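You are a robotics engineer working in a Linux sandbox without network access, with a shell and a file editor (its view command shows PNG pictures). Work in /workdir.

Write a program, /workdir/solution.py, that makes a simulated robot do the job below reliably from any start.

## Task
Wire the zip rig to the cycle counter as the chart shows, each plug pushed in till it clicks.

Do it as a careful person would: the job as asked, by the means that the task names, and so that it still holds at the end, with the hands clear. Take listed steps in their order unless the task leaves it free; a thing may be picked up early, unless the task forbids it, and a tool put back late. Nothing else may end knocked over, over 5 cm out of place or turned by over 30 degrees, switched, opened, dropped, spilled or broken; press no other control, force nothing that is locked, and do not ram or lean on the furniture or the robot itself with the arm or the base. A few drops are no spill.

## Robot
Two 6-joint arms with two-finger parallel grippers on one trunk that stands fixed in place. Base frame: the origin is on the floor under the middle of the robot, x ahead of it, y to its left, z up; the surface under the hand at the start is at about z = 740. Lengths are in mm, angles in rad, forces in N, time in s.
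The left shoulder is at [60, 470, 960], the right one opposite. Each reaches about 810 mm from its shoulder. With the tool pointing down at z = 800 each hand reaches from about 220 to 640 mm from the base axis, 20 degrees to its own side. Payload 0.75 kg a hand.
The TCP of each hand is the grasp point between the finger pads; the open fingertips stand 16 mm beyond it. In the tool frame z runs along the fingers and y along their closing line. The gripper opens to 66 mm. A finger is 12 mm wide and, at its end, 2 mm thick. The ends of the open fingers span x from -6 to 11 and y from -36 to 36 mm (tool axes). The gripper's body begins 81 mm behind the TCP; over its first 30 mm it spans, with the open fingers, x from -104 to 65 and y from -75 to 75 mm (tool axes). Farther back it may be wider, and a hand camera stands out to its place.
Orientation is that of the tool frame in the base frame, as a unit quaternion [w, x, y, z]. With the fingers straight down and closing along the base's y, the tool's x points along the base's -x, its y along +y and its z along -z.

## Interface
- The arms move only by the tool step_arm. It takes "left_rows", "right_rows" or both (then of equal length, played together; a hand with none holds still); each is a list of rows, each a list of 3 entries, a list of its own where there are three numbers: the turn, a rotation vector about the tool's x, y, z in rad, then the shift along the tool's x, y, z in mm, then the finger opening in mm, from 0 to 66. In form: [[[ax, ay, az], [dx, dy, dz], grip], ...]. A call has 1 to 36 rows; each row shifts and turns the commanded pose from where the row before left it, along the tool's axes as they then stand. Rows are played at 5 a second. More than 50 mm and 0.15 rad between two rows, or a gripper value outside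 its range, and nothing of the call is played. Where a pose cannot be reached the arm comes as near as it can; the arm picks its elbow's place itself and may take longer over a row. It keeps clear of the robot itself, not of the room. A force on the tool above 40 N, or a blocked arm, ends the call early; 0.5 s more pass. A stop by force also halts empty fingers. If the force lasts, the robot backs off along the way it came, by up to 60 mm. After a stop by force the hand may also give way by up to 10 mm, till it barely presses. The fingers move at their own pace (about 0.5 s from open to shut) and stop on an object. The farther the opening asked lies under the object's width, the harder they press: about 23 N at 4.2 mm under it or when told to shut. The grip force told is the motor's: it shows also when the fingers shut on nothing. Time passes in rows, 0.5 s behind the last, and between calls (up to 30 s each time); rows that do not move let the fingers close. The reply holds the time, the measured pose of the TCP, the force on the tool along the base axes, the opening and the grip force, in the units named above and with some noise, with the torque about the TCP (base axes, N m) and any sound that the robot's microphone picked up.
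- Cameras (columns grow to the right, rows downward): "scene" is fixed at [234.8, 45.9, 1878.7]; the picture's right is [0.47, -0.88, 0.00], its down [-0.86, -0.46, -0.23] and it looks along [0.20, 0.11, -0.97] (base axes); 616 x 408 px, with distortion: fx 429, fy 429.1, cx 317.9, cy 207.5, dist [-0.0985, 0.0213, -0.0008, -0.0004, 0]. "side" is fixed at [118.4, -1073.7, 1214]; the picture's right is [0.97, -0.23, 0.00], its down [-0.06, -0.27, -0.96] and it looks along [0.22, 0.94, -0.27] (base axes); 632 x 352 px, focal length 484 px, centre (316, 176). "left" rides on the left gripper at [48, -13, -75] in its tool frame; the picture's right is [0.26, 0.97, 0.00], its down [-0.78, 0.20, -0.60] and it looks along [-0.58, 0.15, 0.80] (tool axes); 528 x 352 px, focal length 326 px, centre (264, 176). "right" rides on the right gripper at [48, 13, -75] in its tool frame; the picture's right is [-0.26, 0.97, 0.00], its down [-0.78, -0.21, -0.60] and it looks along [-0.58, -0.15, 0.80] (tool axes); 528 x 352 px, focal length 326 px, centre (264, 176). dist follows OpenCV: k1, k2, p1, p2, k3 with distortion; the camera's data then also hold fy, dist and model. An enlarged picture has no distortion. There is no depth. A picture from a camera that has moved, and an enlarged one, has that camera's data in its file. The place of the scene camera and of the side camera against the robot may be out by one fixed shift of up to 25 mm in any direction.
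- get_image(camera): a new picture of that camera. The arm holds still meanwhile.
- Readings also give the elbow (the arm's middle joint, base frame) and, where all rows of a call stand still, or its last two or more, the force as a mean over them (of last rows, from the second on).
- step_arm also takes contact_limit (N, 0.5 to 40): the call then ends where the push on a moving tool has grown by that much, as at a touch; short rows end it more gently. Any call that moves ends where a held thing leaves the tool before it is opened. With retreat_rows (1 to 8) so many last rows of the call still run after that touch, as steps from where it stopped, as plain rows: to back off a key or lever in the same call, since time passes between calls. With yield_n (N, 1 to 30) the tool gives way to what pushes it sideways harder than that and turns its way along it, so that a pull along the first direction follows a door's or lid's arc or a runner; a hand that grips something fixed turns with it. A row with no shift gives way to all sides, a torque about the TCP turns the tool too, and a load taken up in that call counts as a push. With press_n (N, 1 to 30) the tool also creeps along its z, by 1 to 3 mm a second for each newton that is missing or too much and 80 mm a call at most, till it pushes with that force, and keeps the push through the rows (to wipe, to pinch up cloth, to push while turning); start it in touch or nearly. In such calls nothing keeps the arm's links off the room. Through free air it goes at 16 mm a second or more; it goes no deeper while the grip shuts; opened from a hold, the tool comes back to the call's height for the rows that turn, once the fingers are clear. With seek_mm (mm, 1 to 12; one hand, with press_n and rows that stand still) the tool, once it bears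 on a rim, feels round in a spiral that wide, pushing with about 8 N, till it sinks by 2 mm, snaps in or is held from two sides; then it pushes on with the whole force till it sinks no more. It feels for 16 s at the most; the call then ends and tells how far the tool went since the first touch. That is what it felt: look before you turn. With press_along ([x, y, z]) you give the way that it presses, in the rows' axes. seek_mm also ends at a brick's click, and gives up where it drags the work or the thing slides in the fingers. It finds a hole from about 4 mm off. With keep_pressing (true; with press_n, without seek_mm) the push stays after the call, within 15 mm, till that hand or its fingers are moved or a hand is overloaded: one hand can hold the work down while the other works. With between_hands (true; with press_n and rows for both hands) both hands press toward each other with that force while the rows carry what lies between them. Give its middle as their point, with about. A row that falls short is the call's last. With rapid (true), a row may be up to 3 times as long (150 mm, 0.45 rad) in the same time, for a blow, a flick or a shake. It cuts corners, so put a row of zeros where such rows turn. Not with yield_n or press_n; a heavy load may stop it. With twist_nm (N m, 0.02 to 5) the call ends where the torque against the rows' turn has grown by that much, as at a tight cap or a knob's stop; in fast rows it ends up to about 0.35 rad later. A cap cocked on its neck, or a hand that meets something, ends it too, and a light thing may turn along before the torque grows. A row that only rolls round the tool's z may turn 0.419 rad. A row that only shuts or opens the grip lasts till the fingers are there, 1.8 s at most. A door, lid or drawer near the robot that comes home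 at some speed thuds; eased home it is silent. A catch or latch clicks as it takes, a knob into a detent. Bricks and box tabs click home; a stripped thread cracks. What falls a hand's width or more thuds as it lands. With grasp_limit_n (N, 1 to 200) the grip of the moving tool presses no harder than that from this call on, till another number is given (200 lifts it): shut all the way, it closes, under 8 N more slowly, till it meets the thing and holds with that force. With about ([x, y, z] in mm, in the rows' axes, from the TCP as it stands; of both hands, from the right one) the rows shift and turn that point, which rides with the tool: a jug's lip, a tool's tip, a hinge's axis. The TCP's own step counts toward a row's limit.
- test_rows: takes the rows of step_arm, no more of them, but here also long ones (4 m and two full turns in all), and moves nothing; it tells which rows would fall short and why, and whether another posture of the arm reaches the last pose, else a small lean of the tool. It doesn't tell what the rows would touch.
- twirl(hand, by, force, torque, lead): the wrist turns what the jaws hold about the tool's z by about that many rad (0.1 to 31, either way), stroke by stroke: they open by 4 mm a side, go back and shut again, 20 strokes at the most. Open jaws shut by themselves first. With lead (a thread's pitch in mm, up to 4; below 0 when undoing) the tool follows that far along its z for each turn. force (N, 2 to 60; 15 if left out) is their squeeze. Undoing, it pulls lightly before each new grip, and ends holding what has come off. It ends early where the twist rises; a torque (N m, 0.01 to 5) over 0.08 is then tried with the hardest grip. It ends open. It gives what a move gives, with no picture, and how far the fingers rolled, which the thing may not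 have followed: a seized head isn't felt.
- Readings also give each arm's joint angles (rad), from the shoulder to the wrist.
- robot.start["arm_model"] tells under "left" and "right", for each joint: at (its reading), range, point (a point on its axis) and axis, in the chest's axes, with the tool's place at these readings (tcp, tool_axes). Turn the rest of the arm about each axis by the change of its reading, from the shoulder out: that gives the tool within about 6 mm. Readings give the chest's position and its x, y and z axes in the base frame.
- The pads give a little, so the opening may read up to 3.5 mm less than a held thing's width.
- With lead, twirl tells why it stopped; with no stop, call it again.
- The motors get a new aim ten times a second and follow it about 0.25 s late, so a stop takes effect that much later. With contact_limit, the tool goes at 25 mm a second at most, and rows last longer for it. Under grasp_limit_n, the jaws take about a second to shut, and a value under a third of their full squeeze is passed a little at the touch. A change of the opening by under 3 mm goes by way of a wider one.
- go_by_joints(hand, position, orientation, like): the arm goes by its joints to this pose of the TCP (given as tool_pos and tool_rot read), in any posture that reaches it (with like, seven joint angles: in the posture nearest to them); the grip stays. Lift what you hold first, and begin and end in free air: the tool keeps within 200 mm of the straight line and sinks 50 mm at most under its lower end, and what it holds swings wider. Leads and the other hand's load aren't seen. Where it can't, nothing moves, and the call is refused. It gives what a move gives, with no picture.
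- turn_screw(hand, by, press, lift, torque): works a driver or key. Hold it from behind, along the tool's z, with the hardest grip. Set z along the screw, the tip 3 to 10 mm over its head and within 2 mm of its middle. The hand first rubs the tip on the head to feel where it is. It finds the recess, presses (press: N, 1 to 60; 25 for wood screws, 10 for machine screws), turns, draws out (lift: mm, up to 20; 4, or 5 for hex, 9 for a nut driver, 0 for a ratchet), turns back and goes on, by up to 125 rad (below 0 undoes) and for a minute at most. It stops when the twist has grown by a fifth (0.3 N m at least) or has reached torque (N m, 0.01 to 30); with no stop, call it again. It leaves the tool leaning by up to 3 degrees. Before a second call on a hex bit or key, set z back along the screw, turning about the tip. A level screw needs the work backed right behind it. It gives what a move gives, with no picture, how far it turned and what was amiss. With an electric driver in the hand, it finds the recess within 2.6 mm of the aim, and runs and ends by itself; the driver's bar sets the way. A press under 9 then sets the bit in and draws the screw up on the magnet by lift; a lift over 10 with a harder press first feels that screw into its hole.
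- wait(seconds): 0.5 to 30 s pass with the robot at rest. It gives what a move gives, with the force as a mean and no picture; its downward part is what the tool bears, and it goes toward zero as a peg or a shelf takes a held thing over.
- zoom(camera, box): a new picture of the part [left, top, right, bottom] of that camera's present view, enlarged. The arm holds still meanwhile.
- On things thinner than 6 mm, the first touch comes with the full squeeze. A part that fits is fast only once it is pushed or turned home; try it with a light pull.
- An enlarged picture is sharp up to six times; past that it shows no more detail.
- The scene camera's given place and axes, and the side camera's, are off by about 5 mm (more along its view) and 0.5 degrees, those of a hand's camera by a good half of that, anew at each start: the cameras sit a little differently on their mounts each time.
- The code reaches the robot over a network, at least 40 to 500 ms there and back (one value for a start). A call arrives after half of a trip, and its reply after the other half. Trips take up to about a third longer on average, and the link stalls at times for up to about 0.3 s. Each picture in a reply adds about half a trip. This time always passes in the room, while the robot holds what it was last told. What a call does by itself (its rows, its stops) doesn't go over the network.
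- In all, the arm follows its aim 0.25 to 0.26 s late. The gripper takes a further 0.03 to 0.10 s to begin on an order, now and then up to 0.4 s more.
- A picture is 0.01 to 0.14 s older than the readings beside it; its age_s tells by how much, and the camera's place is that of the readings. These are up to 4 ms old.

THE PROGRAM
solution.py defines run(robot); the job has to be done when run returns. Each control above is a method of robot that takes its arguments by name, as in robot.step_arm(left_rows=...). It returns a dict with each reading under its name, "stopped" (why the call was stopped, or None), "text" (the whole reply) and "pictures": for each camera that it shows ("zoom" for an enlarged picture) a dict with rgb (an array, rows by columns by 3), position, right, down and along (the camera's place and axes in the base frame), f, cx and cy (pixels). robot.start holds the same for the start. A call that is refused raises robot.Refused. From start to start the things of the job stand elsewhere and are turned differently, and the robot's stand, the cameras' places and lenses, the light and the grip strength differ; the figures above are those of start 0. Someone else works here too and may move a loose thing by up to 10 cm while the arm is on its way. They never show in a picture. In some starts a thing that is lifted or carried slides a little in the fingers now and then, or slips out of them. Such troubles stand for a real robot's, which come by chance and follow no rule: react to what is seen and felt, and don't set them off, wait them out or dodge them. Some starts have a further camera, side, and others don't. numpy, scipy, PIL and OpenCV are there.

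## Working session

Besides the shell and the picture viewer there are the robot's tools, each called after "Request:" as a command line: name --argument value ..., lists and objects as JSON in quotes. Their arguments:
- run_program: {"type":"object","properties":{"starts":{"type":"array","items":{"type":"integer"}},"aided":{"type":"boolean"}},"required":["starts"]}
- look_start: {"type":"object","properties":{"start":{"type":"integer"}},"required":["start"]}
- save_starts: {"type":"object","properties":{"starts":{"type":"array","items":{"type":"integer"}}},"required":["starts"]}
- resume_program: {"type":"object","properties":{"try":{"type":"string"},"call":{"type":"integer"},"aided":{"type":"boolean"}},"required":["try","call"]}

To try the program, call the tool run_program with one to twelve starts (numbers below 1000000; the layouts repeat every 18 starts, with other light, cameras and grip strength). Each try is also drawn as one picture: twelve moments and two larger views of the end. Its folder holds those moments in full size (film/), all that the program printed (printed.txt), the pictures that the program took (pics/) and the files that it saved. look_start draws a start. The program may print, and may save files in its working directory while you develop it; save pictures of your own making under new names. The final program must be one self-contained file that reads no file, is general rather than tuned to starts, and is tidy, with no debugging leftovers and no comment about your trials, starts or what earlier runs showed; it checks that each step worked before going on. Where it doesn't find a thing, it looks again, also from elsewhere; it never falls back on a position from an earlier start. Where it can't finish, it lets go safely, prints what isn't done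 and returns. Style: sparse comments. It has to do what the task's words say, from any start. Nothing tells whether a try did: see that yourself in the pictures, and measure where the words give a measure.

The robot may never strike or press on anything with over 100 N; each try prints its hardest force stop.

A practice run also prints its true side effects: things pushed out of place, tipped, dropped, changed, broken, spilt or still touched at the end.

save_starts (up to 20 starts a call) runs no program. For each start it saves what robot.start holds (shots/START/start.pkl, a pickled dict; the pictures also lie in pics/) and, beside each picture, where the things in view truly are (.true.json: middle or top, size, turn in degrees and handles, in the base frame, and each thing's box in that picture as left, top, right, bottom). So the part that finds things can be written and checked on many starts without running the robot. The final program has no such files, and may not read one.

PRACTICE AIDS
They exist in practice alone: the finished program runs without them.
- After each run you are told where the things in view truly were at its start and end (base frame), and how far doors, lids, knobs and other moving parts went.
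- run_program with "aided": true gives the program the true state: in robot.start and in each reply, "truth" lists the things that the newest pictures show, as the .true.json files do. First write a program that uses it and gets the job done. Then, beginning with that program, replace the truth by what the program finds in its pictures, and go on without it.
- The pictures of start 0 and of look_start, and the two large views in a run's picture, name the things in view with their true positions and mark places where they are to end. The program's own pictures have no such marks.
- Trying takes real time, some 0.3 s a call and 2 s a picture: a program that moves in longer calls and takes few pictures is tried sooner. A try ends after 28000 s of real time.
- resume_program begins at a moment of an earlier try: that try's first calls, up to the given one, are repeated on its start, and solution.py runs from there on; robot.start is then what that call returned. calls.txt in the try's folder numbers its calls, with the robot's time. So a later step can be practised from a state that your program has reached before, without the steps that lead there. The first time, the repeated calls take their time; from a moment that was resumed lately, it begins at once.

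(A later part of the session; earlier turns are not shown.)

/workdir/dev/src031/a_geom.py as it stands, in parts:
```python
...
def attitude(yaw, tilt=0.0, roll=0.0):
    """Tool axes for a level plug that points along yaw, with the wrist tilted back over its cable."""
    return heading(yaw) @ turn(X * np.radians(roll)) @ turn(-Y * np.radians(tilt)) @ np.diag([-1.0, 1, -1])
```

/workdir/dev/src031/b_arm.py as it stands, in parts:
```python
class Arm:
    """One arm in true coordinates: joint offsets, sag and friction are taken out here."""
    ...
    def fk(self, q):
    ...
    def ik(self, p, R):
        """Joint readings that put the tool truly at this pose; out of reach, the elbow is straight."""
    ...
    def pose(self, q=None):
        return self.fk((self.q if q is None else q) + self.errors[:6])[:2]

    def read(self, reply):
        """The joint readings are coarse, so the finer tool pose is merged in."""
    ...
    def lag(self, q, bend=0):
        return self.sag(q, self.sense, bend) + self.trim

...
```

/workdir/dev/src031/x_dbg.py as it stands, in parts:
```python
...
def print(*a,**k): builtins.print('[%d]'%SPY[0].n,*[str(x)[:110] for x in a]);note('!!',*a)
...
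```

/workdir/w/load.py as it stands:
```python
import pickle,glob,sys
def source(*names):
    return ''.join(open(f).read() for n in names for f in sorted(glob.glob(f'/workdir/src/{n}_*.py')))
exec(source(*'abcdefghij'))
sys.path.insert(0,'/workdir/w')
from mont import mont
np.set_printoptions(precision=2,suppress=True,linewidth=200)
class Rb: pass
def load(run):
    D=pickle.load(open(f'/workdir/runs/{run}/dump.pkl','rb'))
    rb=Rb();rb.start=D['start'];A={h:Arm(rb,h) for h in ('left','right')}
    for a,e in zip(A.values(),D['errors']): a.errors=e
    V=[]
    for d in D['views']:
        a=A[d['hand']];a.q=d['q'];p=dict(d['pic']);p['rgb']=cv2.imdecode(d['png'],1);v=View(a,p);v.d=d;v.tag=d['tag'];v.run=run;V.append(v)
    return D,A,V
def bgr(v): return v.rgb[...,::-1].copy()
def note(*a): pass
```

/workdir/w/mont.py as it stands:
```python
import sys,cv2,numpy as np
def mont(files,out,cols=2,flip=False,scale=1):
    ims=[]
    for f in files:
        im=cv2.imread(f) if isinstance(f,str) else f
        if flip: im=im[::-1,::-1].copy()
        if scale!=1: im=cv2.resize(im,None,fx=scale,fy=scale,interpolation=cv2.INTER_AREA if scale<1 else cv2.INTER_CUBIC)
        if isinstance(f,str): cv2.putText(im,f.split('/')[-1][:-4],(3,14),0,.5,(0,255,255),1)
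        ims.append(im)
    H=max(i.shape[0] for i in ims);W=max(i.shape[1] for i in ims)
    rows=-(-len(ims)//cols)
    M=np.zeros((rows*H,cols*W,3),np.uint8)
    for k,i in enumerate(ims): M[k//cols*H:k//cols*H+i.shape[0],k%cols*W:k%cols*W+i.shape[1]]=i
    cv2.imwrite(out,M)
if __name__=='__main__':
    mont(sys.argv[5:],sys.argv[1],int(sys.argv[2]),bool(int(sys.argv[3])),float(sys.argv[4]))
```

Request:
run_program --starts '[144,145,146,147,148,149,150,151,152,153,154,155]' --aided true

```text
start 144: the program ran to its end; ended at 687 s after 518 calls; force stops 0; side effects: none; picture: runs/032_start144/film.png
truly, at the start (base frame, mm): red lead middle [449.0, 62.0, 744.0]; red plug middle [402.0, 390.0, 747.0], turned 9.0 degrees; red plug middle [505.0, -265.0, 747.0], turned -171.0 degrees; yellow lead middle [343.0, 285.0, 743.0]; yellow plug middle [388.0, 614.0, 747.0], turned -8.0 degrees; yellow plug middle [298.0, -45.0, 747.0], turned 173.0 degrees; green lead middle [455.0, 216.0, 743.0]; green plug middle [451.0, 545.0, 747.0], turned 3.0 degrees; green plug middle [432.0, -114.0, 747.0], turned -174.0 degrees; white lead middle [303.0, 101.0, 743.0]; white plug middle [258.0, 430.0, 747.0], turned 8.0 degrees; white plug middle [349.0, -229.0, 747.0], turned -172.0 degrees; orange lead middle [508.0, 246.0, 743.0]; orange plug middle [529.0, 578.0, 747.0], turned -4.0 degrees; orange plug middle [522.0, -85.0, 747.0], turned -171.0 degrees
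truly, at the end (base frame, mm): red lead middle [425.0, 202.0, 757.0]; red plug middle [567.0, 425.0, 780.0], turned -90.0 degrees; red plug middle [567.0, 25.0, 780.0], turned -90.0 degrees; yellow lead middle [399.0, 258.0, 757.0]; yellow plug middle [567.0, 380.0, 780.0], turned -90.0 degrees; yellow plug middle [566.0, 115.0, 780.0], turned -90.0 degrees; green lead middle [436.0, 164.0, 754.0]; green plug middle [567.0, 335.0, 780.0], turned -90.0 degrees; green plug middle [567.0, -65.0, 780.0], turned -90.0 degrees; white lead middle [395.0, 175.0, 758.0]; white plug middle [567.0, 290.0, 780.0], turned -90.0 degrees; white plug middle [566.0, 70.0, 780.0], turned -90.0 degrees; orange lead middle [415.0, 108.0, 756.0]; orange plug middle [567.0, 245.0, 780.0], turned -90.0 degrees; orange plug middle [567.0, -20.0, 780.0], turned -90.0 degrees
[518] All ten plugs are home.
[518] seated [True, True, True, True, True, True, True, True, True, True] cpu 23.725888355

start 145: the program ran to its end; ended at 645 s after 496 calls; force stops 1, the hardest at 40 N; side effects: none; picture: runs/032_start145/film.png
truly, at the start (base frame, mm): red lead middle [341.0, 56.0, 743.0]; red plug middle [354.0, 389.0, 747.0], turned -8.0 degrees; red plug middle [325.0, -276.0, 747.0], turned 177.0 degrees; yellow lead middle [212.0, -29.0, 743.0]; yellow plug middle [198.0, 303.0, 747.0], turned 3.0 degrees; yellow plug middle [227.0, -362.0, 747.0], turned -177.0 degrees; green lead middle [446.0, 42.0, 743.0]; green plug middle [492.0, 372.0, 747.0], turned -8.0 degrees; green plug middle [400.0, -288.0, 747.0], turned 172.0 degrees; white lead middle [318.0, 119.0, 744.0]; white plug middle [393.0, 438.0, 747.0], turned -6.0 degrees; white plug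 middle [268.0, -207.0, 747.0], turned 169.0 degrees; orange lead middle [379.0, -49.0, 743.0]; orange plug middle [409.0, 283.0, 747.0], turned -5.0 degrees; orange plug middle [350.0, -380.0, 747.0], turned 175.0 degrees
truly, at the end (base frame, mm): red lead middle [372.0, 62.0, 755.0]; red plug middle [516.0, 275.0, 780.0], turned -90.0 degrees; red plug middle [517.0, -125.0, 780.0], turned -90.0 degrees; yellow lead middle [350.0, 87.0, 758.0]; yellow plug middle [517.0, 230.0, 780.0], turned -89.0 degrees; yellow plug middle [517.0, -35.0, 780.0], turned -90.0 degrees; green lead middle [376.0, 4.0, 755.0]; green plug middle [517.0, 185.0, 780.0], turned -90.0 degrees; green plug middle [517.0, -215.0, 780.0], turned -90.0 degrees; white lead middle [348.0, 49.0, 756.0]; white plug middle [517.0, 140.0, 780.0], turned -90.0 degrees; white plug middle [517.0, -80.0, 780.0], turned -90.0 degrees; orange lead middle [354.0, -7.0, 756.0]; orange plug middle [517.0, 95.0, 780.0], turned -90.0 degrees; orange plug middle [517.0, -170.0, 780.0], turned -90.0 degrees
[364] yellow plug: stopped in row 2 (right hand): the force on the tool passed its limit at 40 N (the readings are f
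[496] All ten plugs are home.
[496] seated [True, True, True, True, True, True, True, True, True, True] cpu 23.177635504

start 146: the program ran to its end; ended at 96 s after 57 calls; force stops 0; side effects: none; picture: runs/032_start146/film.png
truly, at the start (base frame, mm): red lead middle [333.0, 153.0, 743.0]; red plug middle [323.0, 483.0, 747.0], turned 2.0 degrees; red plug middle [339.0, -174.0, 747.0], turned 166.0 degrees; yellow lead middle [236.0, 162.0, 743.0]; yellow plug middle [229.0, 495.0, 747.0], turned 1.0 degrees; yellow plug middle [244.0, -171.0, 747.0], turned -179.0 degrees; green lead middle [473.0, 76.0, 743.0]; green plug middle [469.0, 409.0, 747.0], turned 0.0 degrees; green plug middle [475.0, -257.0, 747.0], turned -180.0 degrees; white lead middle [282.0, 65.0, 743.0]; white plug middle [308.0, 397.0, 747.0], turned -4.0 degrees; white plug middle [256.0, -267.0, 747.0], turned 175.0 degrees; orange lead middle [352.0, 135.0, 744.0]; orange plug middle [424.0, 455.0, 747.0], turned -6.0 degrees; orange plug middle [298.0, -183.0, 747.0], turned -173.0 degrees
truly, at the end (base frame, mm): red lead middle [333.0, 153.0, 743.0]; red plug middle [323.0, 483.0, 747.0], turned 2.0 degrees; red plug middle [339.0, -174.0, 747.0], turned 166.0 degrees; yellow lead middle [236.0, 162.0, 743.0]; yellow plug middle [229.0, 495.0, 747.0], turned 1.0 degrees; yellow plug middle [244.0, -171.0, 747.0], turned -179.0 degrees; green lead middle [473.0, 76.0, 743.0]; green plug middle [469.0, 409.0, 747.0], turned 0.0 degrees; green plug middle [475.0, -257.0, 747.0], turned -180.0 degrees; white lead middle [282.0, 65.0, 743.0]; white plug middle [308.0, 397.0, 747.0], turned -4.0 degrees; white plug middle [256.0, -267.0, 747.0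], turned 175.0 degrees; orange lead middle [352.0, 135.0, 744.0]; orange plug middle [424.0, 455.0, 747.0], turned -6.0 degrees; orange plug middle [298.0, -183.0, 747.0], turned -173.0 degrees
[52] On the way to a look: stopped in row 36 (right hand): the arm was blocked; the commanded pose is now the measu
[56] Stopped: the right camera doesn't show the sockets
[57] Not done: no lead is plugged in.
[57] seated [] cpu 5.340505994

start 147: the program ran to its end; ended at 951 s after 546 calls; force stops 0; side effects: none; picture: runs/032_start147/film.png
truly, at the start (base frame, mm): red lead middle [341.0, 213.0, 743.0]; red plug middle [345.0, 546.0, 747.0], turned -1.0 degrees; red plug middle [336.0, -120.0, 747.0], turned 179.0 degrees; yellow lead middle [244.0, 58.0, 743.0]; yellow plug middle [277.0, 390.0, 747.0], turned -7.0 degrees; yellow plug middle [215.0, -274.0, 747.0], turned 173.0 degrees; green lead middle [361.0, 100.0, 743.0]; green plug middle [389.0, 431.0, 747.0], turned -5.0 degrees; green plug middle [333.0, -232.0, 747.0], turned 175.0 degrees; white lead middle [239.0, 189.0, 743.0]; white plug middle [266.0, 521.0, 747.0], turned -5.0 degrees; white plug middle [211.0, -143.0, 747.0], turned 176.0 degrees; orange lead middle [499.0, 77.0, 743.0]; orange plug middle [458.0, 408.0, 747.0], turned 7.0 degrees; orange plug middle [541.0, -253.0, 747.0], turned -173.0 degrees
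truly, at the end (base frame, mm): red lead middle [370.0, 217.0, 756.0]; red plug middle [517.0, 425.0, 780.0], turned -90.0 degrees; red plug middle [516.0, 25.0, 780.0], turned -90.0 degrees; yellow lead middle [355.0, 220.0, 760.0]; yellow plug middle [517.0, 380.0, 780.0], turned -90.0 degrees; yellow plug middle [517.0, 115.0, 780.0], turned -90.0 degrees; green lead middle [379.0, 121.0, 754.0]; green plug middle [517.0, 335.0, 780.0], turned -91.0 degrees; green plug middle [517.0, -65.0, 780.0], turned -90.0 degrees; white lead middle [347.0, 195.0, 758.0]; white plug middle [517.0, 290.0, 780.0], turned -90.0 degrees; white plug middle [517.0, 70.0, 780.0], turned -90.0 degrees; orange lead middle [361.0, 156.0, 757.0]; orange plug middle [517.0, 245.0, 780.0], turned -90.0 degrees; orange plug middle [517.0, -20.0, 780.0], turned -90.0 degrees
[546] All ten plugs are home.
[546] seated [True, True, True, True, True, True, True, True, True, True] cpu 25.246102598

start 148: the program ran to its end; ended at 596 s after 475 calls; force stops 0; side effects: none; picture: runs/032_start148/film.png
truly, at the start (base frame, mm): red lead middle [333.0, 97.0, 743.0]; red plug middle [335.0, 430.0, 747.0], turned 0.0 degrees; red plug middle [331.0, -236.0, 747.0], turned 180.0 degrees; yellow lead middle [258.0, -94.0, 743.0]; yellow plug middle [226.0, 237.0, 747.0], turned 6.0 degrees; yellow plug middle [291.0, -425.0, 747.0], turned -174.0 degrees; green lead middle [356.0, -94.0, 743.0]; green plug middle [366.0, 238.0, 747.0], turned -2.0 degrees; green plug middle [346.0, -427.0, 747.0], turned 178.0 degrees; white lead middle [276.0, 12.0, 743.0]; white plug middle [257.0, 344.0, 747.0], turned 3.0 degrees; white plug middle [295.0, -321.0,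 747.0], turned -177.0 degrees; orange lead middle [457.0, -58.0, 743.0]; orange plug middle [416.0, 272.0, 747.0], turned 7.0 degrees
truly, at the end (base frame, mm): red lead middle [371.0, 64.0, 756.0]; red plug middle [517.0, 275.0, 780.0], turned -90.0 degrees; red plug middle [517.0, -125.0, 780.0], turned -90.0 degrees; yellow lead middle [349.0, 100.0, 757.0]; yellow plug middle [517.0, 230.0, 780.0], turned -90.0 degrees; yellow plug middle [517.0, -35.0, 780.0], turned -90.0 degrees; green lead middle [380.0, -21.0, 754.0]; green plug middle [517.0, 185.0, 780.0], turned -90.0 degrees; green plug middle [517.0, -215.0, 780.0], turned -91.0 degrees; white lead middle [345.0, 26.0, 757.0]; white plug middle [517.0, 140.0, 780.0], turned -90.0 degrees; white plug middle [517.0, -80.0, 780.0], turned -90.0 degrees; orange lead middle [362.0, 7.0, 756.0]; orange plug middle [517.0, 95.0, 780.0], turned -90.0 degrees; orange plug middle [517.0, -170.0, 780.0], turned -90.0 degrees
[475] All ten plugs are home.
[475] seated [True, True, True, True, True, True, True, True, True, True] cpu 22.458420978

start 149: the program ran to its end; ended at 891 s after 523 calls; force stops 0; side effects: none; picture: runs/032_start149/film.png
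truly, at the start (base frame, mm): red lead middle [338.0, 122.0, 743.0]; red plug middle [325.0, 455.0, 747.0], turned 2.0 degrees; red plug middle [352.0, -210.0, 747.0], turned -178.0 degrees; yellow lead middle [221.0, 46.0, 743.0]; yellow plug middle [242.0, 378.0, 747.0], turned -3.0 degrees; yellow plug middle [201.0, -286.0, 747.0], turned 176.0 degrees; green lead middle [371.0, 119.0, 745.0]; green plug middle [371.0, 448.0, 747.0], turned 1.0 degrees; green plug middle [423.0, -204.0, 747.0], turned -172.0 degrees; white lead middle [397.0, -40.0, 743.0]; white plug middle [462.0, 286.0, 747.0], turned -12.0 degrees; white plug middle [339.0, -368.0, 747.0], turned 170.0 degrees; orange lead middle [468.0, 44.0, 743.0]; orange plug middle [439.0, 376.0, 747.0], turned 5.0 degrees; orange plug middle [497.0, -288.0, 747.0], turned -175.0 degrees
truly, at the end (base frame, mm): red lead middle [369.0, 121.0, 757.0]; red plug middle [517.0, 325.0, 780.0], turned -90.0 degrees; red plug middle [517.0, -75.0, 780.0], turned -90.0 degrees; yellow lead middle [350.0, 149.0, 758.0]; yellow plug middle [517.0, 280.0, 780.0], turned -90.0 degrees; yellow plug middle [517.0, 15.0, 780.0], turned -90.0 degrees; green lead middle [372.0, 29.0, 756.0]; green plug middle [517.0, 235.0, 780.0], turned -90.0 degrees; green plug middle [517.0, -165.0, 780.0], turned -90.0 degrees; white lead middle [366.0, 32.0, 756.0]; white plug middle [517.0, 190.0, 780.0], turned -90.0 degrees; white plug middle [517.0, -30.0, 780.0], turned -90.0 degrees; orange lead middle [437.0, 37.0, 756.0]; orange plug middle [517.0, 145.0, 780.0], turned -90.0 degrees; orange plug middle [517.0, -120.0, 780.0], turned -90.0 degrees
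[523] All ten plugs are home.
[523] seated [True, True, True, True, True, True, True, True, True, True] cpu 24.822028632

start 150: the program ran to its end; ended at 682 s after 506 calls; force stops 0; side effects: none; picture: runs/032_start150/film.png
truly, at the start (base frame, mm): red lead middle [387.0, 199.0, 744.0]; red plug middle [374.0, 530.0, 747.0], turned 2.0 degrees; red plug middle [397.0, -133.0, 747.0], turned -174.0 degrees; yellow lead middle [330.0, 87.0, 743.0]; yellow plug middle [318.0, 420.0, 747.0], turned 2.0 degrees; yellow plug middle [344.0, -245.0, 747.0], turned -177.0 degrees; green lead middle [523.0, 126.0, 743.0]; green plug middle [518.0, 459.0, 747.0], turned 1.0 degrees; green plug middle [528.0, -207.0, 747.0], turned -179.0 degrees; white lead middle [345.0, 205.0, 743.0]; white plug middle [343.0, 538.0, 747.0], turned 0.0 degrees; white plug middle [366.0, -127.0, 747.0], turned -172.0 degrees; orange lead middle [398.0, 89.0, 743.0]; orange plug middle [364.0, 416.0, 747.0], turned -4.0 degrees; orange plug middle [420.0, -238.0, 747.0], turned 173.0 degrees
truly, at the end (base frame, mm): red lead middle [421.0, 218.0, 756.0]; red plug middle [567.0, 425.0, 780.0], turned -90.0 degrees; red plug middle [567.0, 25.0, 780.0], turned -90.0 degrees; yellow lead middle [399.0, 249.0, 757.0]; yellow plug middle [567.0, 380.0, 780.0], turned -90.0 degrees; yellow plug middle [566.0, 115.0, 780.0], turned -90.0 degrees; green lead middle [423.0, 141.0, 754.0]; green plug middle [567.0, 335.0, 780.0], turned -90.0 degrees; green plug middle [567.0, -65.0, 780.0], turned -90.0 degrees; white lead middle [395.0, 182.0, 757.0]; white plug middle [567.0, 290.0, 780.0], turned -90.0 degrees; white plug middle [567.0, 70.0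, 780.0], turned -90.0 degrees; orange lead middle [403.0, 123.0, 756.0]; orange plug middle [567.0, 245.0, 780.0], turned -90.0 degrees; orange plug middle [567.0, -20.0, 780.0], turned -90.0 degrees
[506] All ten plugs are home.
[506] seated [True, True, True, True, True, True, True, True, True, True] cpu 24.015246923

start 151: the program ran to its end; ended at 741 s after 507 calls; force stops 0; side effects: none; picture: runs/032_start151/film.png
truly, at the start (base frame, mm): red lead middle [448.0, 186.0, 743.0]; red plug middle [423.0, 518.0, 747.0], turned 5.0 degrees; red plug middle [475.0, -146.0, 747.0], turned -176.0 degrees; yellow lead middle [228.0, 87.0, 743.0]; yellow plug middle [203.0, 419.0, 747.0], turned 4.0 degrees; yellow plug middle [254.0, -245.0, 747.0], turned -176.0 degrees; green lead middle [423.0, -34.0, 743.0]; green plug middle [367.0, 294.0, 747.0], turned 10.0 degrees; green plug middle [479.0, -363.0, 747.0], turned -170.0 degrees; white lead middle [338.0, 101.0, 743.0]; white plug middle [321.0, 434.0, 747.0], turned 3.0 degrees; white plug middle [355.0, -231.0, 747.0], turned -177.0 degrees; orange lead middle [493.0, 10.0, 743.0]; orange plug middle [498.0, 339.0, 747.0], turned -12.0 degrees; orange plug middle [536.0, -320.0, 747.0], turned -171.0 degrees
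truly, at the end (base frame, mm): red lead middle [369.0, 126.0, 755.0]; red plug middle [517.0, 325.0, 780.0], turned -90.0 degrees; red plug middle [517.0, -75.0, 780.0], turned -90.0 degrees; yellow lead middle [349.0, 149.0, 757.0]; yellow plug middle [517.0, 280.0, 780.0], turned -89.0 degrees; yellow plug middle [517.0, 15.0, 780.0], turned -90.0 degrees; green lead middle [377.0, 13.0, 756.0]; green plug middle [516.0, 235.0, 780.0], turned -90.0 degrees; green plug middle [517.0, -165.0, 780.0], turned -90.0 degrees; white lead middle [347.0, 75.0, 756.0]; white plug middle [517.0, 190.0, 780.0], turned -90.0 degrees; white plug middle [517.0, -30.0, 780.0], turned -90.0 degrees; orange lead middle [375.0, 29.0, 756.0]; orange plug middle [517.0, 145.0, 780.0], turned -90.0 degrees; orange plug middle [517.0, -120.0, 780.0], turned -90.0 degrees
[507] All ten plugs are home.
[507] seated [True, True, True, True, True, True, True, True, True, True] cpu 23.014604274

start 152: the program ran to its end; ended at 1738 s after 1512 calls; force stops 1, the hardest at 40 N; side effects: none; picture: runs/032_start152/film.png
truly, at the start (base frame, mm): red lead middle [408.0, 0.0, 743.0]; red plug middle [345.0, 322.0, 747.0], turned 7.0 degrees; red plug middle [473.0, -321.0, 747.0], turned -179.0 degrees; yellow lead middle [264.0, -17.0, 743.0]; yellow plug middle [227.0, 314.0, 747.0], turned 7.0 degrees; yellow plug middle [303.0, -348.0, 747.0], turned -173.0 degrees; green lead middle [502.0, 34.0, 743.0]; green plug middle [488.0, 366.0, 747.0], turned 2.0 degrees; green plug middle [515.0, -299.0, 747.0], turned -178.0 degrees; white lead middle [290.0, 146.0, 743.0]; white plug middle [279.0, 479.0, 747.0], turned 2.0 degrees; white plug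 middle [301.0, -187.0, 747.0], turned -178.0 degrees; orange lead middle [403.0, 114.0, 744.0]; orange plug middle [380.0, 445.0, 747.0], turned 5.0 degrees; orange plug middle [442.0, -215.0, 747.0], turned -167.0 degrees
truly, at the end (base frame, mm): red lead middle [372.0, 119.0, 755.0]; red plug middle [517.0, 325.0, 780.0], turned -90.0 degrees; red plug middle [517.0, -75.0, 780.0], turned -90.0 degrees; yellow lead middle [351.0, 144.0, 757.0]; yellow plug middle [517.0, 280.0, 780.0], turned -90.0 degrees; yellow plug middle [517.0, 15.0, 780.0], turned -90.0 degrees; green lead middle [371.0, 39.0, 759.0]; green plug middle [517.0, 235.0, 780.0], turned -90.0 degrees; green plug middle [517.0, -165.0, 780.0], turned -90.0 degrees; white lead middle [338.0, 14.0, 754.0]; white plug middle [517.0, 190.0, 780.0], turned -71.0 degrees; white plug middle [368.0, -167.0, 749.0], turned -179.0 degrees; orange lead middle [363.0, 12.0, 756.0]; orange plug middle [517.0, 145.0, 780.0], turned -90.0 degrees; orange plug middle [517.0, -120.0, 780.0], turned -90.0 degrees
[268] white plug: stopped in row 2 (right hand): the arm was blocked; the commanded pose is now the measured one
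[278] white plug: stopped in row 2 (right hand): the force on the tool passed its limit at 40 N (the readings are fr
[286] white plug: stopped in row 2 (right hand): the arm was blocked; the commanded pose is now the measured one
[294] white plug: it isn't seen in the fingers
[325] white plug: it isn't seen in the fingers
[394] white plug: it isn't seen in the fingers
[721] white plug: a lead hangs over its pin
[765] white plug: stopped in row 2 (right hand): the arm was blocked; the commanded pose is now the measured one
[773] white plug: stopped in row 1 (right hand): the arm was blocked; the commanded pose is now the measured one
[797] white plug: stopped in row 2 (right hand): the arm was blocked; the commanded pose is now the measured one
[804] white plug: stopped in row 2 (right hand): the arm was blocked; the commanded pose is now the measured one
[810] white plug: it doesn't click in
[872] white plug: the right hand has no clear way
[872] Laying it down: the right hand has no clear way
[892] white plug: the right hand has no clear way
[892] Laying it down: the right hand has no clear way
[1512] Not done: the white lead isn't in socket 2 from the left on the right box.
[1512] seated [True, True, True, True, True, True, False, True, True, True] cpu 89.172214865

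start 153: the program ran to its end; ended at 851 s after 640 calls; force stops 0; side effects: none; picture: runs/032_start153/film.png
truly, at the start (base frame, mm): red lead middle [402.0, 150.0, 743.0]; red plug middle [407.0, 483.0, 747.0], turned -1.0 degrees; red plug middle [398.0, -183.0, 747.0], turned 179.0 degrees; yellow lead middle [257.0, 112.0, 743.0]; yellow plug middle [257.0, 445.0, 747.0], turned 0.0 degrees; yellow plug middle [259.0, -221.0, 747.0], turned -180.0 degrees; green lead middle [546.0, 135.0, 743.0]; green plug middle [539.0, 467.0, 747.0], turned -1.0 degrees; green plug middle [520.0, -195.0, 747.0], turned 171.0 degrees; white lead middle [374.0, 49.0, 743.0]; white plug middle [367.0, 382.0, 747.0], turned 1.0 degrees; white plug middle [382.0, -284.0, 747.0], turned -179.0 degrees; orange lead middle [542.0, 226.0, 744.0]; orange plug middle [570.0, 555.0, 747.0], turned -2.0 degrees; orange plug middle [512.0, -100.0, 747.0], turned -173.0 degrees
truly, at the end (base frame, mm): red lead middle [425.0, 205.0, 754.0]; red plug middle [567.0, 425.0, 780.0], turned -90.0 degrees; red plug middle [567.0, 25.0, 780.0], turned -90.0 degrees; yellow lead middle [401.0, 235.0, 757.0]; yellow plug middle [567.0, 380.0, 780.0], turned -90.0 degrees; yellow plug middle [567.0, 115.0, 780.0], turned -90.0 degrees; green lead middle [431.0, 155.0, 756.0]; green plug middle [567.0, 335.0, 780.0], turned -65.0 degrees; green plug middle [567.0, -65.0, 780.0], turned -91.0 degrees; white lead middle [424.0, 139.0, 759.0]; white plug middle [567.0, 290.0, 780.0], turned -57.0 degrees; white plug middle [567.0, 70.0, 780.0], turned -90.0 degrees; orange lead middle [414.0, 158.0, 754.0]; orange plug middle [567.0, 245.0, 780.0], turned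 -90.0 degrees; orange plug middle [566.0, -20.0, 780.0], turned -90.0 degrees
[179] orange plug: the fingers didn't close on it alone
[490] yellow plug: the fingers didn't close on it alone
[640] All ten plugs are home.
[640] seated [True, True, True, True, True, True, True, True, True, True] cpu 28.705187841

start 154: the program ran to its end; ended at 666 s after 523 calls; force stops 0; side effects: none; picture: runs/032_start154/film.png
truly, at the start (base frame, mm): red lead middle [347.0, 175.0, 743.0]; red plug middle [351.0, 508.0, 747.0], turned -1.0 degrees; red plug middle [341.0, -158.0, 747.0], turned 179.0 degrees; yellow lead middle [237.0, 220.0, 743.0]; yellow plug middle [255.0, 552.0, 747.0], turned -3.0 degrees; yellow plug middle [220.0, -113.0, 747.0], turned 177.0 degrees; green lead middle [332.0, 20.0, 749.0]; green plug middle [288.0, 332.0, 749.0], turned 32.0 degrees; green plug middle [276.0, -295.0, 747.0], turned 152.0 degrees; white lead middle [310.0, 166.0, 744.0]; white plug middle [312.0, 497.0, 747.0], turned 0.0 degrees; white plug middle [281.0, -161.0, 747.0], turned 161.0 degrees; orange lead middle [432.0, 132.0, 743.0]; orange plug middle [428.0, 465.0, 747.0], turned 1.0 degrees; orange plug middle [436.0, -201.0, 747.0], turned -179.0 degrees
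truly, at the end (base frame, mm): red lead middle [371.0, 181.0, 753.0]; red plug middle [517.0, 375.0, 780.0], turned -90.0 degrees; red plug middle [517.0, -25.0, 780.0], turned -90.0 degrees; yellow lead middle [356.0, 232.0, 756.0]; yellow plug middle [517.0, 330.0, 780.0], turned -89.0 degrees; yellow plug middle [517.0, 65.0, 780.0], turned -90.0 degrees; green lead middle [419.0, 79.0, 756.0]; green plug middle [517.0, 285.0, 780.0], turned -90.0 degrees; green plug middle [517.0, -115.0, 780.0], turned -90.0 degrees; white lead middle [365.0, 168.0, 756.0]; white plug middle [517.0, 240.0, 780.0], turned -90.0 degrees; white plug middle [517.0, 20.0, 780.0], turned -90.0 degrees; orange lead middle [379.0, 124.0, 754.0]; orange plug middle [517.0, 195.0, 780.0], turned -90.0 degrees; orange plug middle [517.0, -70.0, 780.0], turned -90.0 degrees
[523] All ten plugs are home.
[523] seated [True, True, True, True, True, True, True, True, True, True] cpu 23.707067667

start 155: the program ran to its end; ended at 822 s after 505 calls; force stops 0; side effects: none; picture: runs/032_start155/film.png
truly, at the start (base frame, mm): red lead middle [328.0, 0.0, 744.0]; red plug middle [396.0, 322.0, 747.0], turned -18.0 degrees; red plug middle [307.0, -329.0, 747.0], turned 176.0 degrees; yellow lead middle [226.0, 83.0, 743.0]; yellow plug middle [211.0, 416.0, 747.0], turned 3.0 degrees; yellow plug middle [242.0, -249.0, 747.0], turned -177.0 degrees; green lead middle [356.0, 89.0, 743.0]; green plug middle [344.0, 419.0, 747.0], turned 0.0 degrees; green plug middle [325.0, -240.0, 747.0], turned 176.0 degrees; white lead middle [284.0, 116.0, 743.0]; white plug middle [287.0, 449.0, 747.0], turned -1.0 degrees; white plug middle [281.0, -217.0,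 747.0], turned 179.0 degrees; orange lead middle [485.0, 71.0, 743.0]; orange plug middle [453.0, 403.0, 747.0], turned 6.0 degrees; orange plug middle [519.0, -260.0, 747.0], turned -174.0 degrees
truly, at the end (base frame, mm): red lead middle [373.0, 160.0, 756.0]; red plug middle [517.0, 375.0, 780.0], turned -90.0 degrees; red plug middle [517.0, -25.0, 780.0], turned -90.0 degrees; yellow lead middle [349.0, 201.0, 757.0]; yellow plug middle [517.0, 330.0, 780.0], turned -90.0 degrees; yellow plug middle [517.0, 65.0, 780.0], turned -89.0 degrees; green lead middle [378.0, 108.0, 755.0]; green plug middle [517.0, 285.0, 780.0], turned -90.0 degrees; green plug middle [517.0, -115.0, 780.0], turned -90.0 degrees; white lead middle [346.0, 144.0, 757.0]; white plug middle [517.0, 240.0, 780.0], turned -90.0 degrees; white plug middle [517.0, 20.0, 780.0], turned -90.0 degrees; orange lead middle [355.0, 73.0, 755.0]; orange plug middle [516.0, 195.0, 780.0], turned -90.0 degrees; orange plug middle [517.0, -70.0, 780.0], turned -90.0 degrees
[505] All ten plugs are home.
[505] seated [True, True, True, True, True, True, True, True, True, True] cpu 22.510516916
```

```bash
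cd /workdir; cat runs/032_start146/log.txt | cut -c1-600; cat runs/032_start146/calls.txt | cut -c1-150 | tail -32; cat w/sv.py
```

```text
[1] swing right [ 0.1  1.3 -2.1  0.   0.8  0.1] None 3.0
[2] swing left [ 0. -0. -0. -0.  0.  0.] None 4.4
[38] sightings left 3 8
[41] swing left [ 0. -0. -0.  0. -0. -0.] None 56.5
[52]   >> stopped in row 36 (right hand): the arm was blocked; the commanded pose is now the measured one
[52] !! On the way to a look: stopped in row 36 (right hand): the arm was blocked; the commanded pose is now the measured one
[53] swing right [ 0.   1.3 -2.1  0.   0.9  0. ] None 86.2
[56] sightings right 0 2
[56] !! Stopped: the right camera doesn't show the sockets
[57] swing right [ 0.1  1.4 -2.1  0.   0.9  0.1] None 96.0
[57] !! Not done: no lead is plugged in.
[57] !! seated [] cpu 5.34
26 27.7 s get_image
27 28.1 s test_rows
28 35.4 s step_arm
29 35.6 s get_image
30 36.0 s test_rows
31 41.4 s step_arm
32 41.5 s get_image
33 42.0 s test_rows
34 48.8 s step_arm
35 48.9 s get_image
36 49.3 s test_rows
37 51.5 s step_arm
38 51.6 s get_image
39 52.1 s test_rows
40 55.7 s step_arm
41 56.5 s go_by_joints
42 56.6 s test_rows
43 63.1 s step_arm
44 63.1 s get_image
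45 63.3 s test_rows
46 68.1 s step_arm
47 68.2 s get_image
48 68.8 s test_rows
49 74.0 s step_arm
50 74.1 s get_image
51 74.8 s test_rows
52 83.1 s step_arm
53 86.2 s go_by_joints
54 86.3 s test_rows
55 93.6 s step_arm
56 93.7 s get_image
57 96.0 s go_by_joints
exec(open('/workdir/w/load.py').read())
D,A,V=load(sys.argv[1]);lo,hi=int(sys.argv[2]),int(sys.argv[3]);ims=[]
for v in V:
    if lo<=v.d['n']<=hi:
        im=cv2.rotate(bgr(v),cv2.ROTATE_180);cv2.putText(im,'%d %s'%(v.d['n'],v.tag),(3,16),0,.6,(0,255,255),2);ims.append(im)
        if len(sys.argv)>4: print(v.d['n'],[(c,np.round(p).tolist(),round(y),t) for c,p,y,t in v.d['truth'] if c==sys.argv[4]],'tcp',v.tcp,'w',v.d['width'])
mont(ims,'w/m.png',3)
```

View /workdir/runs/032_start146/film.png

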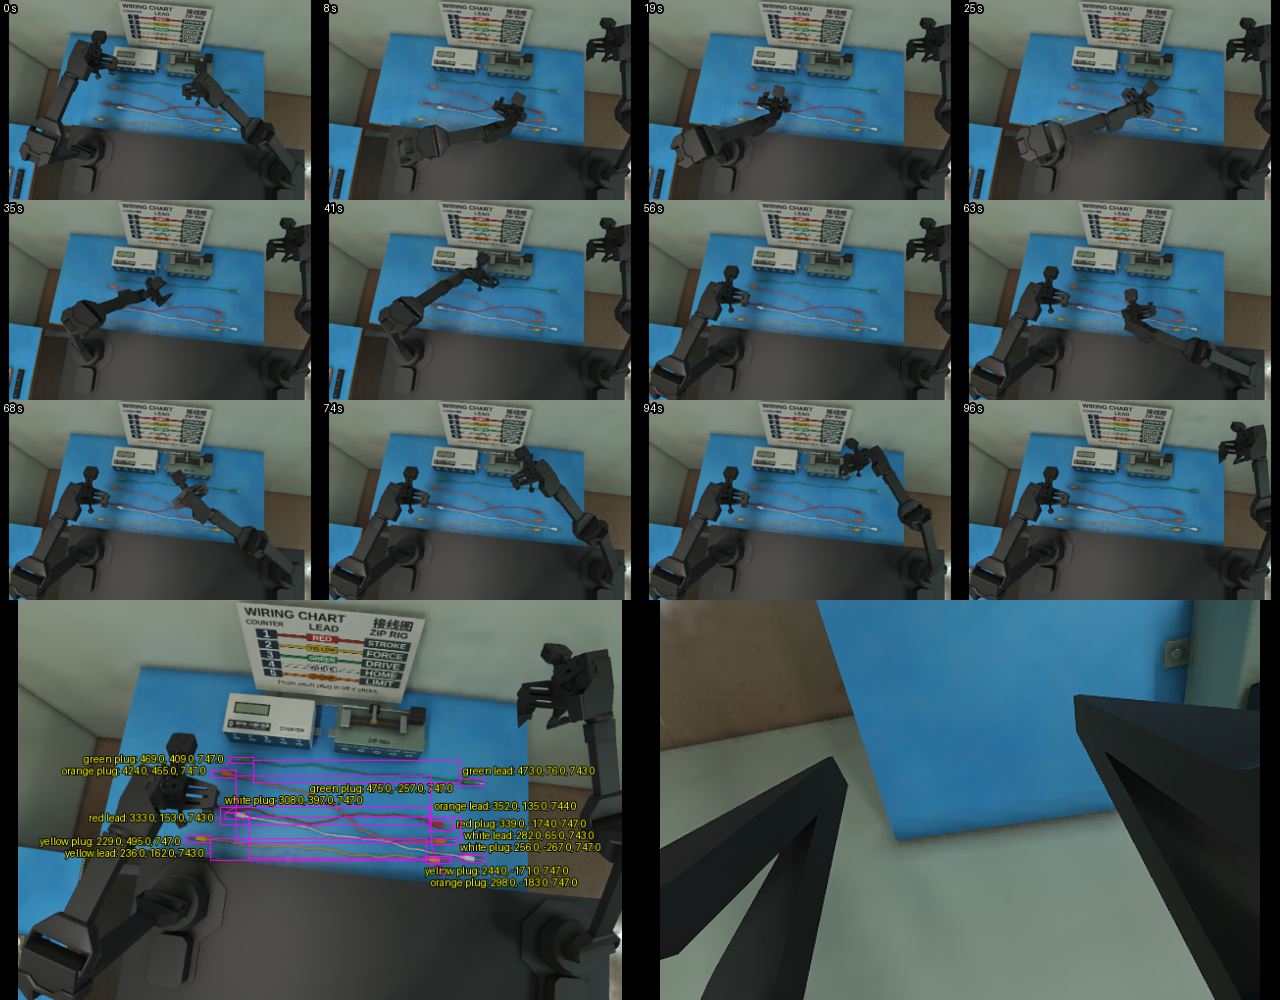

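```bash
cd /workdir; cat w/load.py; cat > /tmp/t.py <<'EOF'
exec(open('/workdir/w/load.py').read())
np.set_printoptions(precision=3)
for s in ('032_start146','032_start145'):
    D,A,V=load(s)
    st=D['start']
    for k,v in st.items():
        if k not in('pictures','truth','arm_model','text'): print(k,v)
    print(st['arm_model']['right'])
    for n,a in (A.items() if isinstance(A,dict) else enumerate(A)):
        a.errors=np.zeros(12)
        p,R=np.array([280.0,420*a.side,1010]),attitude(0)
        g=a.ik(p,R);print(n,g,a.fk(g)[0],a.fk(g+a.lag(g))[0],a.limits.T)
EOF
python3 /tmp/t.py; ls runs/032_start146 runs/032_start146/pics; head -5 runs/032_start146/calls.txt
```

```text
import pickle,glob,sys
def source(*names):
    return ''.join(open(f).read() for n in names for f in sorted(glob.glob(f'/workdir/src/{n}_*.py')))
exec(source(*'abcdefghij'))
sys.path.insert(0,'/workdir/w')
from mont import mont
np.set_printoptions(precision=2,suppress=True,linewidth=200)
class Rb: pass
def load(run):
    D=pickle.load(open(f'/workdir/runs/{run}/dump.pkl','rb'))
    rb=Rb();rb.start=D['start'];A={h:Arm(rb,h) for h in ('left','right')}
    for a,e in zip(A.values(),D['errors']): a.errors=e
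    V=[]
    for d in D['views']:
        a=A[d['hand']];a.q=d['q'];p=dict(d['pic']);p['rgb']=cv2.imdecode(d['png'],1);v=View(a,p);v.d=d;v.tag=d['tag'];v.run=run;V.append(v)
    return D,A,V
def bgr(v): return v.rgb[...,::-1].copy()
def note(*a): pass
stopped None
time_s 0.0
left_tool_pos [396.1, 393.2, 1071.7]
left_tool_rot [-0.01, 0.001, 1.0, 0.003]
left_ft_force [-0.6, -0.2, -0.2]
left_torque [-0.01, -0.05, 0.02]
left_width 66.0
left_grasp_force 0.0
left_joint angles [0.225, -0.035, 0.0, 1.574, -0.002, 1.625, 0.223]
left_elbow [108.1, 461.2, 1259.8]
right_tool_pos [351.9, 2.4, 977.1]
right_tool_rot [-0.015, -0.004, 1.0, -0.022]
right_ft_force [0.6, 2.0, -3.8]
right_torque [-0.12, 0.04, -0.02]
right_width 65.8
right_grasp_force 0.1
right_joint angles [1.016, 1.009, 0.0, 0.197, 0.002, 1.988, 1.009]
right_elbow [209.9, -224.5, 1067.4]
chest position [0.1, -0.0, 959.8]
chest axes [[1.0, -0.0002, 0.0], [0.0002, 1.0, 0.0], [0.0, 0.0, 1.0]]
{'at': [1.01648, 1.0088, 0.0, 0.19705, 0.00262, 1.98845, 1.00845], 'range': [[-3.05433, 3.05433], [-1.81514, 1.22173], [0.0, 0.0], [0.03491, 3.10669], [-3.05433, 3.05433], [-1.8326, 2.19911], [-3.05433, 3.05433]], 'point': [[60.0, -470.0, -48.1], [60.0, -470.0, 0.0], [60.0, -470.0, 0.0], [210.3, -227.2, 109.5], [308.6, -68.3, 180.9], [357.8, 11.1, 216.6], [354.7, 6.6, 112.0]], 'axis': [[0.0, 0.0, 1.0], [-0.8503, 0.5263, 0.0], [0.0, 0.0, 0.0], [-0.8503, 0.5263, 0.0], [0.4916, 0.7943, 0.357], [-0.8508, 0.5255, 0.0024], [-0.0297, -0.0435, -0.9986]], 'slides': [False, False, False, False, False, False, False], 'tcp': [351.9, 2.4, 17.1], 'tool_axes': [[-0.9995, -0.0076, 0.0293], [-0.0089, 0.999, -0.0432], [-0.0289, -0.0435, -0.9986]]}
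left [ 0.223 -0.428  2.159  0.     1.411  0.222] [ 279.998  419.991 1010.   ] [ 281.603  419.627 1015.087] [[-3.054 -1.815  0.035 -3.054 -1.833 -3.054]
 [ 3.054  1.222  3.107  3.054  2.199  3.054]]
right [ 0.223 -0.428  2.159  0.     1.411  0.223] [ 280.039 -420.034 1010.   ] [ 281.643 -419.67  1015.088] [[-3.054 -1.815  0.035 -3.054 -1.833 -3.054]
 [ 3.054  1.222  3.107  3.054  2.199  3.054]]
stopped None
time_s 0.0
left_tool_pos [315.9, 160.8, 1075.9]
left_tool_rot [-0.007, 0.002, 1.0, 0.008]
left_ft_force [0.0, 0.2, 0.1]
left_torque [0.03, 0.02, 0.0]
left_width 66.2
left_grasp_force 0.1
left_joint angles [0.88, 0.161, 0.0, 1.312, 0.0, 1.689, 0.876]
left_elbow [129.5, 387.5, 1246.7]
right_tool_pos [377.7, -177.2, 999.9]
right_tool_rot [-0.008, -0.003, 1.0, -0.008]
right_ft_force [-0.1, -0.1, -0.7]
right_torque [0.01, -0.07, 0.01]
right_width 66.0
right_grasp_force 0.0
right_joint angles [0.745, 0.274, 0.0, 1.408, 0.0, 1.484, 0.74]
right_elbow [159.9, -376.6, 1231.2]
chest position [0.0, 0.2, 960.1]
chest axes [[1.0, -0.0002, 0.0], [0.0002, 1.0, 0.0], [0.0, 0.0, 1.0]]
{'at': [0.74508, 0.27332, 0.0, 1.40848, 0.00035, 1.48301, 0.73915], 'range': [[-3.05433, 3.05433], [-1.81514, 1.22173], [0.0, 0.0], [0.03491, 3.10669], [-3.05433, 3.05433], [-1.8326, 2.19911], [-3.05433, 3.05433]], 'point': [[60.0, -470.0, -48.1], [60.0, -470.0, 0.0], [60.0, -470.0, 0.0], [161.6, -376.2, 272.8], [307.7, -241.4, 250.7], [380.8, -174.1, 239.6], [379.0, -175.7, 134.9]], 'axis': [[0.0, 0.0, 1.0], [-0.6781, 0.735, 0.0], [0.0, 0.0, 0.0], [-0.6781, 0.735, 0.0], [0.7305, 0.6739, -0.1107], [-0.678, 0.735, 0.0004], [-0.0172, -0.0153, -0.9997]], 'slides': [False, False, False, False, False, False, False], 'tcp': [377.4, -177.1, 39.9], 'tool_axes': [[-0.9999, -0.005, 0.0164], [-0.0052, 0.9999, -0.0153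], [-0.0164, -0.0153, -0.9997]]}
left [ 0.223 -0.428  2.159  0.     1.411  0.222] [ 279.989  419.997 1010.   ] [ 281.593  419.633 1015.087] [[-3.054 -1.815  0.035 -3.054 -1.833 -3.054]
 [ 3.054  1.222  3.107  3.054  2.199  3.054]]
right [ 0.223 -0.428  2.159  0.     1.411  0.222] [ 280.006 -420.024 1010.   ] [ 281.611 -419.659 1015.087] [[-3.054 -1.815  0.035 -3.054 -1.833 -3.054]
 [ 3.054  1.222  3.107  3.054  2.199  3.054]]
runs/032_start146:
calls.txt
dump.pkl
film
film.png
log.txt
pics
printed.txt
solution.py

runs/032_start146/pics:
000_left.json
000_left.png
000_right.json
000_right.png
000_scene.json
000_scene.png
000_side.json
000_side.png
006_left.json
006_left.png
009_left.json
009_left.png
013_left.json
013_left.png
016_left.json
016_left.png
020_left.json
020_left.png
023_left.json
023_left.png
027_left.json
027_left.png
030_left.json
030_left.png
034_left.json
034_left.png
038_left.json
038_left.png
042_left.json
042_left.png
045_left.json
045_left.png
053_right.json
053_right.png
057_right.json
057_right.png
061_right.json
061_right.png
069_right.json
069_right.png
1 3.0 s go_by_joints
2 4.4 s go_by_joints
3 4.5 s test_rows
4 7.9 s step_arm
5 8.0 s get_image
```

```bash
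cd /workdir; cat > dev/e16.py <<'EOF'

np.set_printoptions(precision=3,suppress=True,linewidth=170)
def note(*a): pass
def run(robot):
    a=Arm(robot,'right')
    print('q0',a.q)
    def go(p,R,like=True):
        goal=a.ik(np.array(p,float),R)
        kw=dict(like=np.insert(goal,2,0).tolist()) if like else {}
        try:
            r=robot.go_by_joints(hand='right',position=list(map(float,p)),orientation=np.roll(Rotation.from_matrix(R).as_quat(),1).tolist(),**kw)
        except robot.Refused as e:
            print('refused',e);return
        a.read(r);print('goal',p,goal,'\n   got',a.q,a.pose()[0],r['time_s'],r['right_ft_force'],[l for l in r['text'].split('\n') if not l.startswith(('left','right','chest','time'))])
    go([280,-420,1010],attitude(0))
    r=robot.wait(seconds=2);a.read(r);print('wait',a.q)
    go([280,-420,1010],attitude(0))
    go([280,-420,1010],attitude(0),False)
    go([400,-420,1050],attitude(0))
    go([280,-420,1010],attitude(0))
EOF
cat src/a_geom.py src/b_arm.py dev/e16.py > solution.py
```

```text
(no output)
```

Request:
run_program --starts '[146]' --aided true

```text
start 146: the program ran to its end; ended at 10 s after 6 calls; force stops 0; side effects: none; picture: runs/033_start146/film.png
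truly, at the start (base frame, mm): red lead middle [333.0, 153.0, 743.0]; red plug middle [323.0, 483.0, 747.0], turned 2.0 degrees; red plug middle [339.0, -174.0, 747.0], turned 166.0 degrees; yellow lead middle [236.0, 162.0, 743.0]; yellow plug middle [229.0, 495.0, 747.0], turned 1.0 degrees; yellow plug middle [244.0, -171.0, 747.0], turned -179.0 degrees; green lead middle [473.0, 76.0, 743.0]; green plug middle [469.0, 409.0, 747.0], turned 0.0 degrees; green plug middle [475.0, -257.0, 747.0], turned -180.0 degrees; white lead middle [282.0, 65.0, 743.0]; white plug middle [308.0, 397.0, 747.0], turned -4.0 degrees; white plug middle [256.0, -267.0, 747.0], turned 175.0 degrees; orange lead middle [352.0, 135.0, 744.0]; orange plug middle [424.0, 455.0, 747.0], turned -6.0 degrees; orange plug middle [298.0, -183.0, 747.0], turned -173.0 degrees
truly, at the end (base frame, mm): red lead middle [333.0, 153.0, 743.0]; red plug middle [323.0, 483.0, 747.0], turned 2.0 degrees; red plug middle [339.0, -174.0, 747.0], turned 166.0 degrees; yellow lead middle [236.0, 162.0, 743.0]; yellow plug middle [229.0, 495.0, 747.0], turned 1.0 degrees; yellow plug middle [244.0, -171.0, 747.0], turned -179.0 degrees; green lead middle [473.0, 76.0, 743.0]; green plug middle [469.0, 409.0, 747.0], turned 0.0 degrees; green plug middle [475.0, -257.0, 747.0], turned -180.0 degrees; white lead middle [282.0, 65.0, 743.0]; white plug middle [308.0, 397.0, 747.0], turned -4.0 degrees; white plug middle [256.0, -267.0, 747.0], turned 175.0 degrees; orange lead middle [352.0, 135.0, 744.0]; orange plug middle [424.0, 455.0, 747.0], turned -6.0 degrees; orange plug middle [298.0, -183.0, 747.0], turned -173.0 degrees
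q0 [1.016 1.009 0.197 0.003 1.988 1.009]
goal [280, -420, 1010] [ 0.223 -0.428  2.159  0.     1.411  0.223] 
   got [ 0.308  0.921  0.014 -0.     2.217  0.313] [ 550.198 -314.302 1072.491] 3.0 [-4.3, -1.6, -1.9] []
wait [ 0.308  0.922  0.021 -0.     2.216  0.315]
goal [280, -420, 1010] [ 0.223 -0.428  2.159  0.     1.411  0.223] 
   got [ 0.308  0.922  0.021 -0.     2.216  0.315] [ 550.126 -313.965 1070.463] 6.3 [-4.6, -1.8, -0.3] []
goal [280, -420, 1010] [ 0.223 -0.428  2.159  0.     1.411  0.223] 
   got [ 0.308  0.921  0.022 -0.     2.216  0.315] [ 550.128 -313.964 1070.364] 7.1 [-4.7, -1.5, -1.6] []
goal [400, -420, 1050] [ 0.146 -0.051  1.665  0.     1.529  0.145] 
   got [ 0.215  0.924  0.021 -0.002  2.216  0.22 ] [ 562.846 -360.713 1069.304] 8.5 [-9.1, -1.8, -6.0] []
goal [280, -420, 1010] [ 0.223 -0.428  2.159  0.     1.411  0.223] 
   got [ 0.215  0.924  0.021 -0.001  2.216  0.22 ] [ 562.78  -360.591 1069.322] 9.8 [-8.2, -2.2, -7.3] []
```

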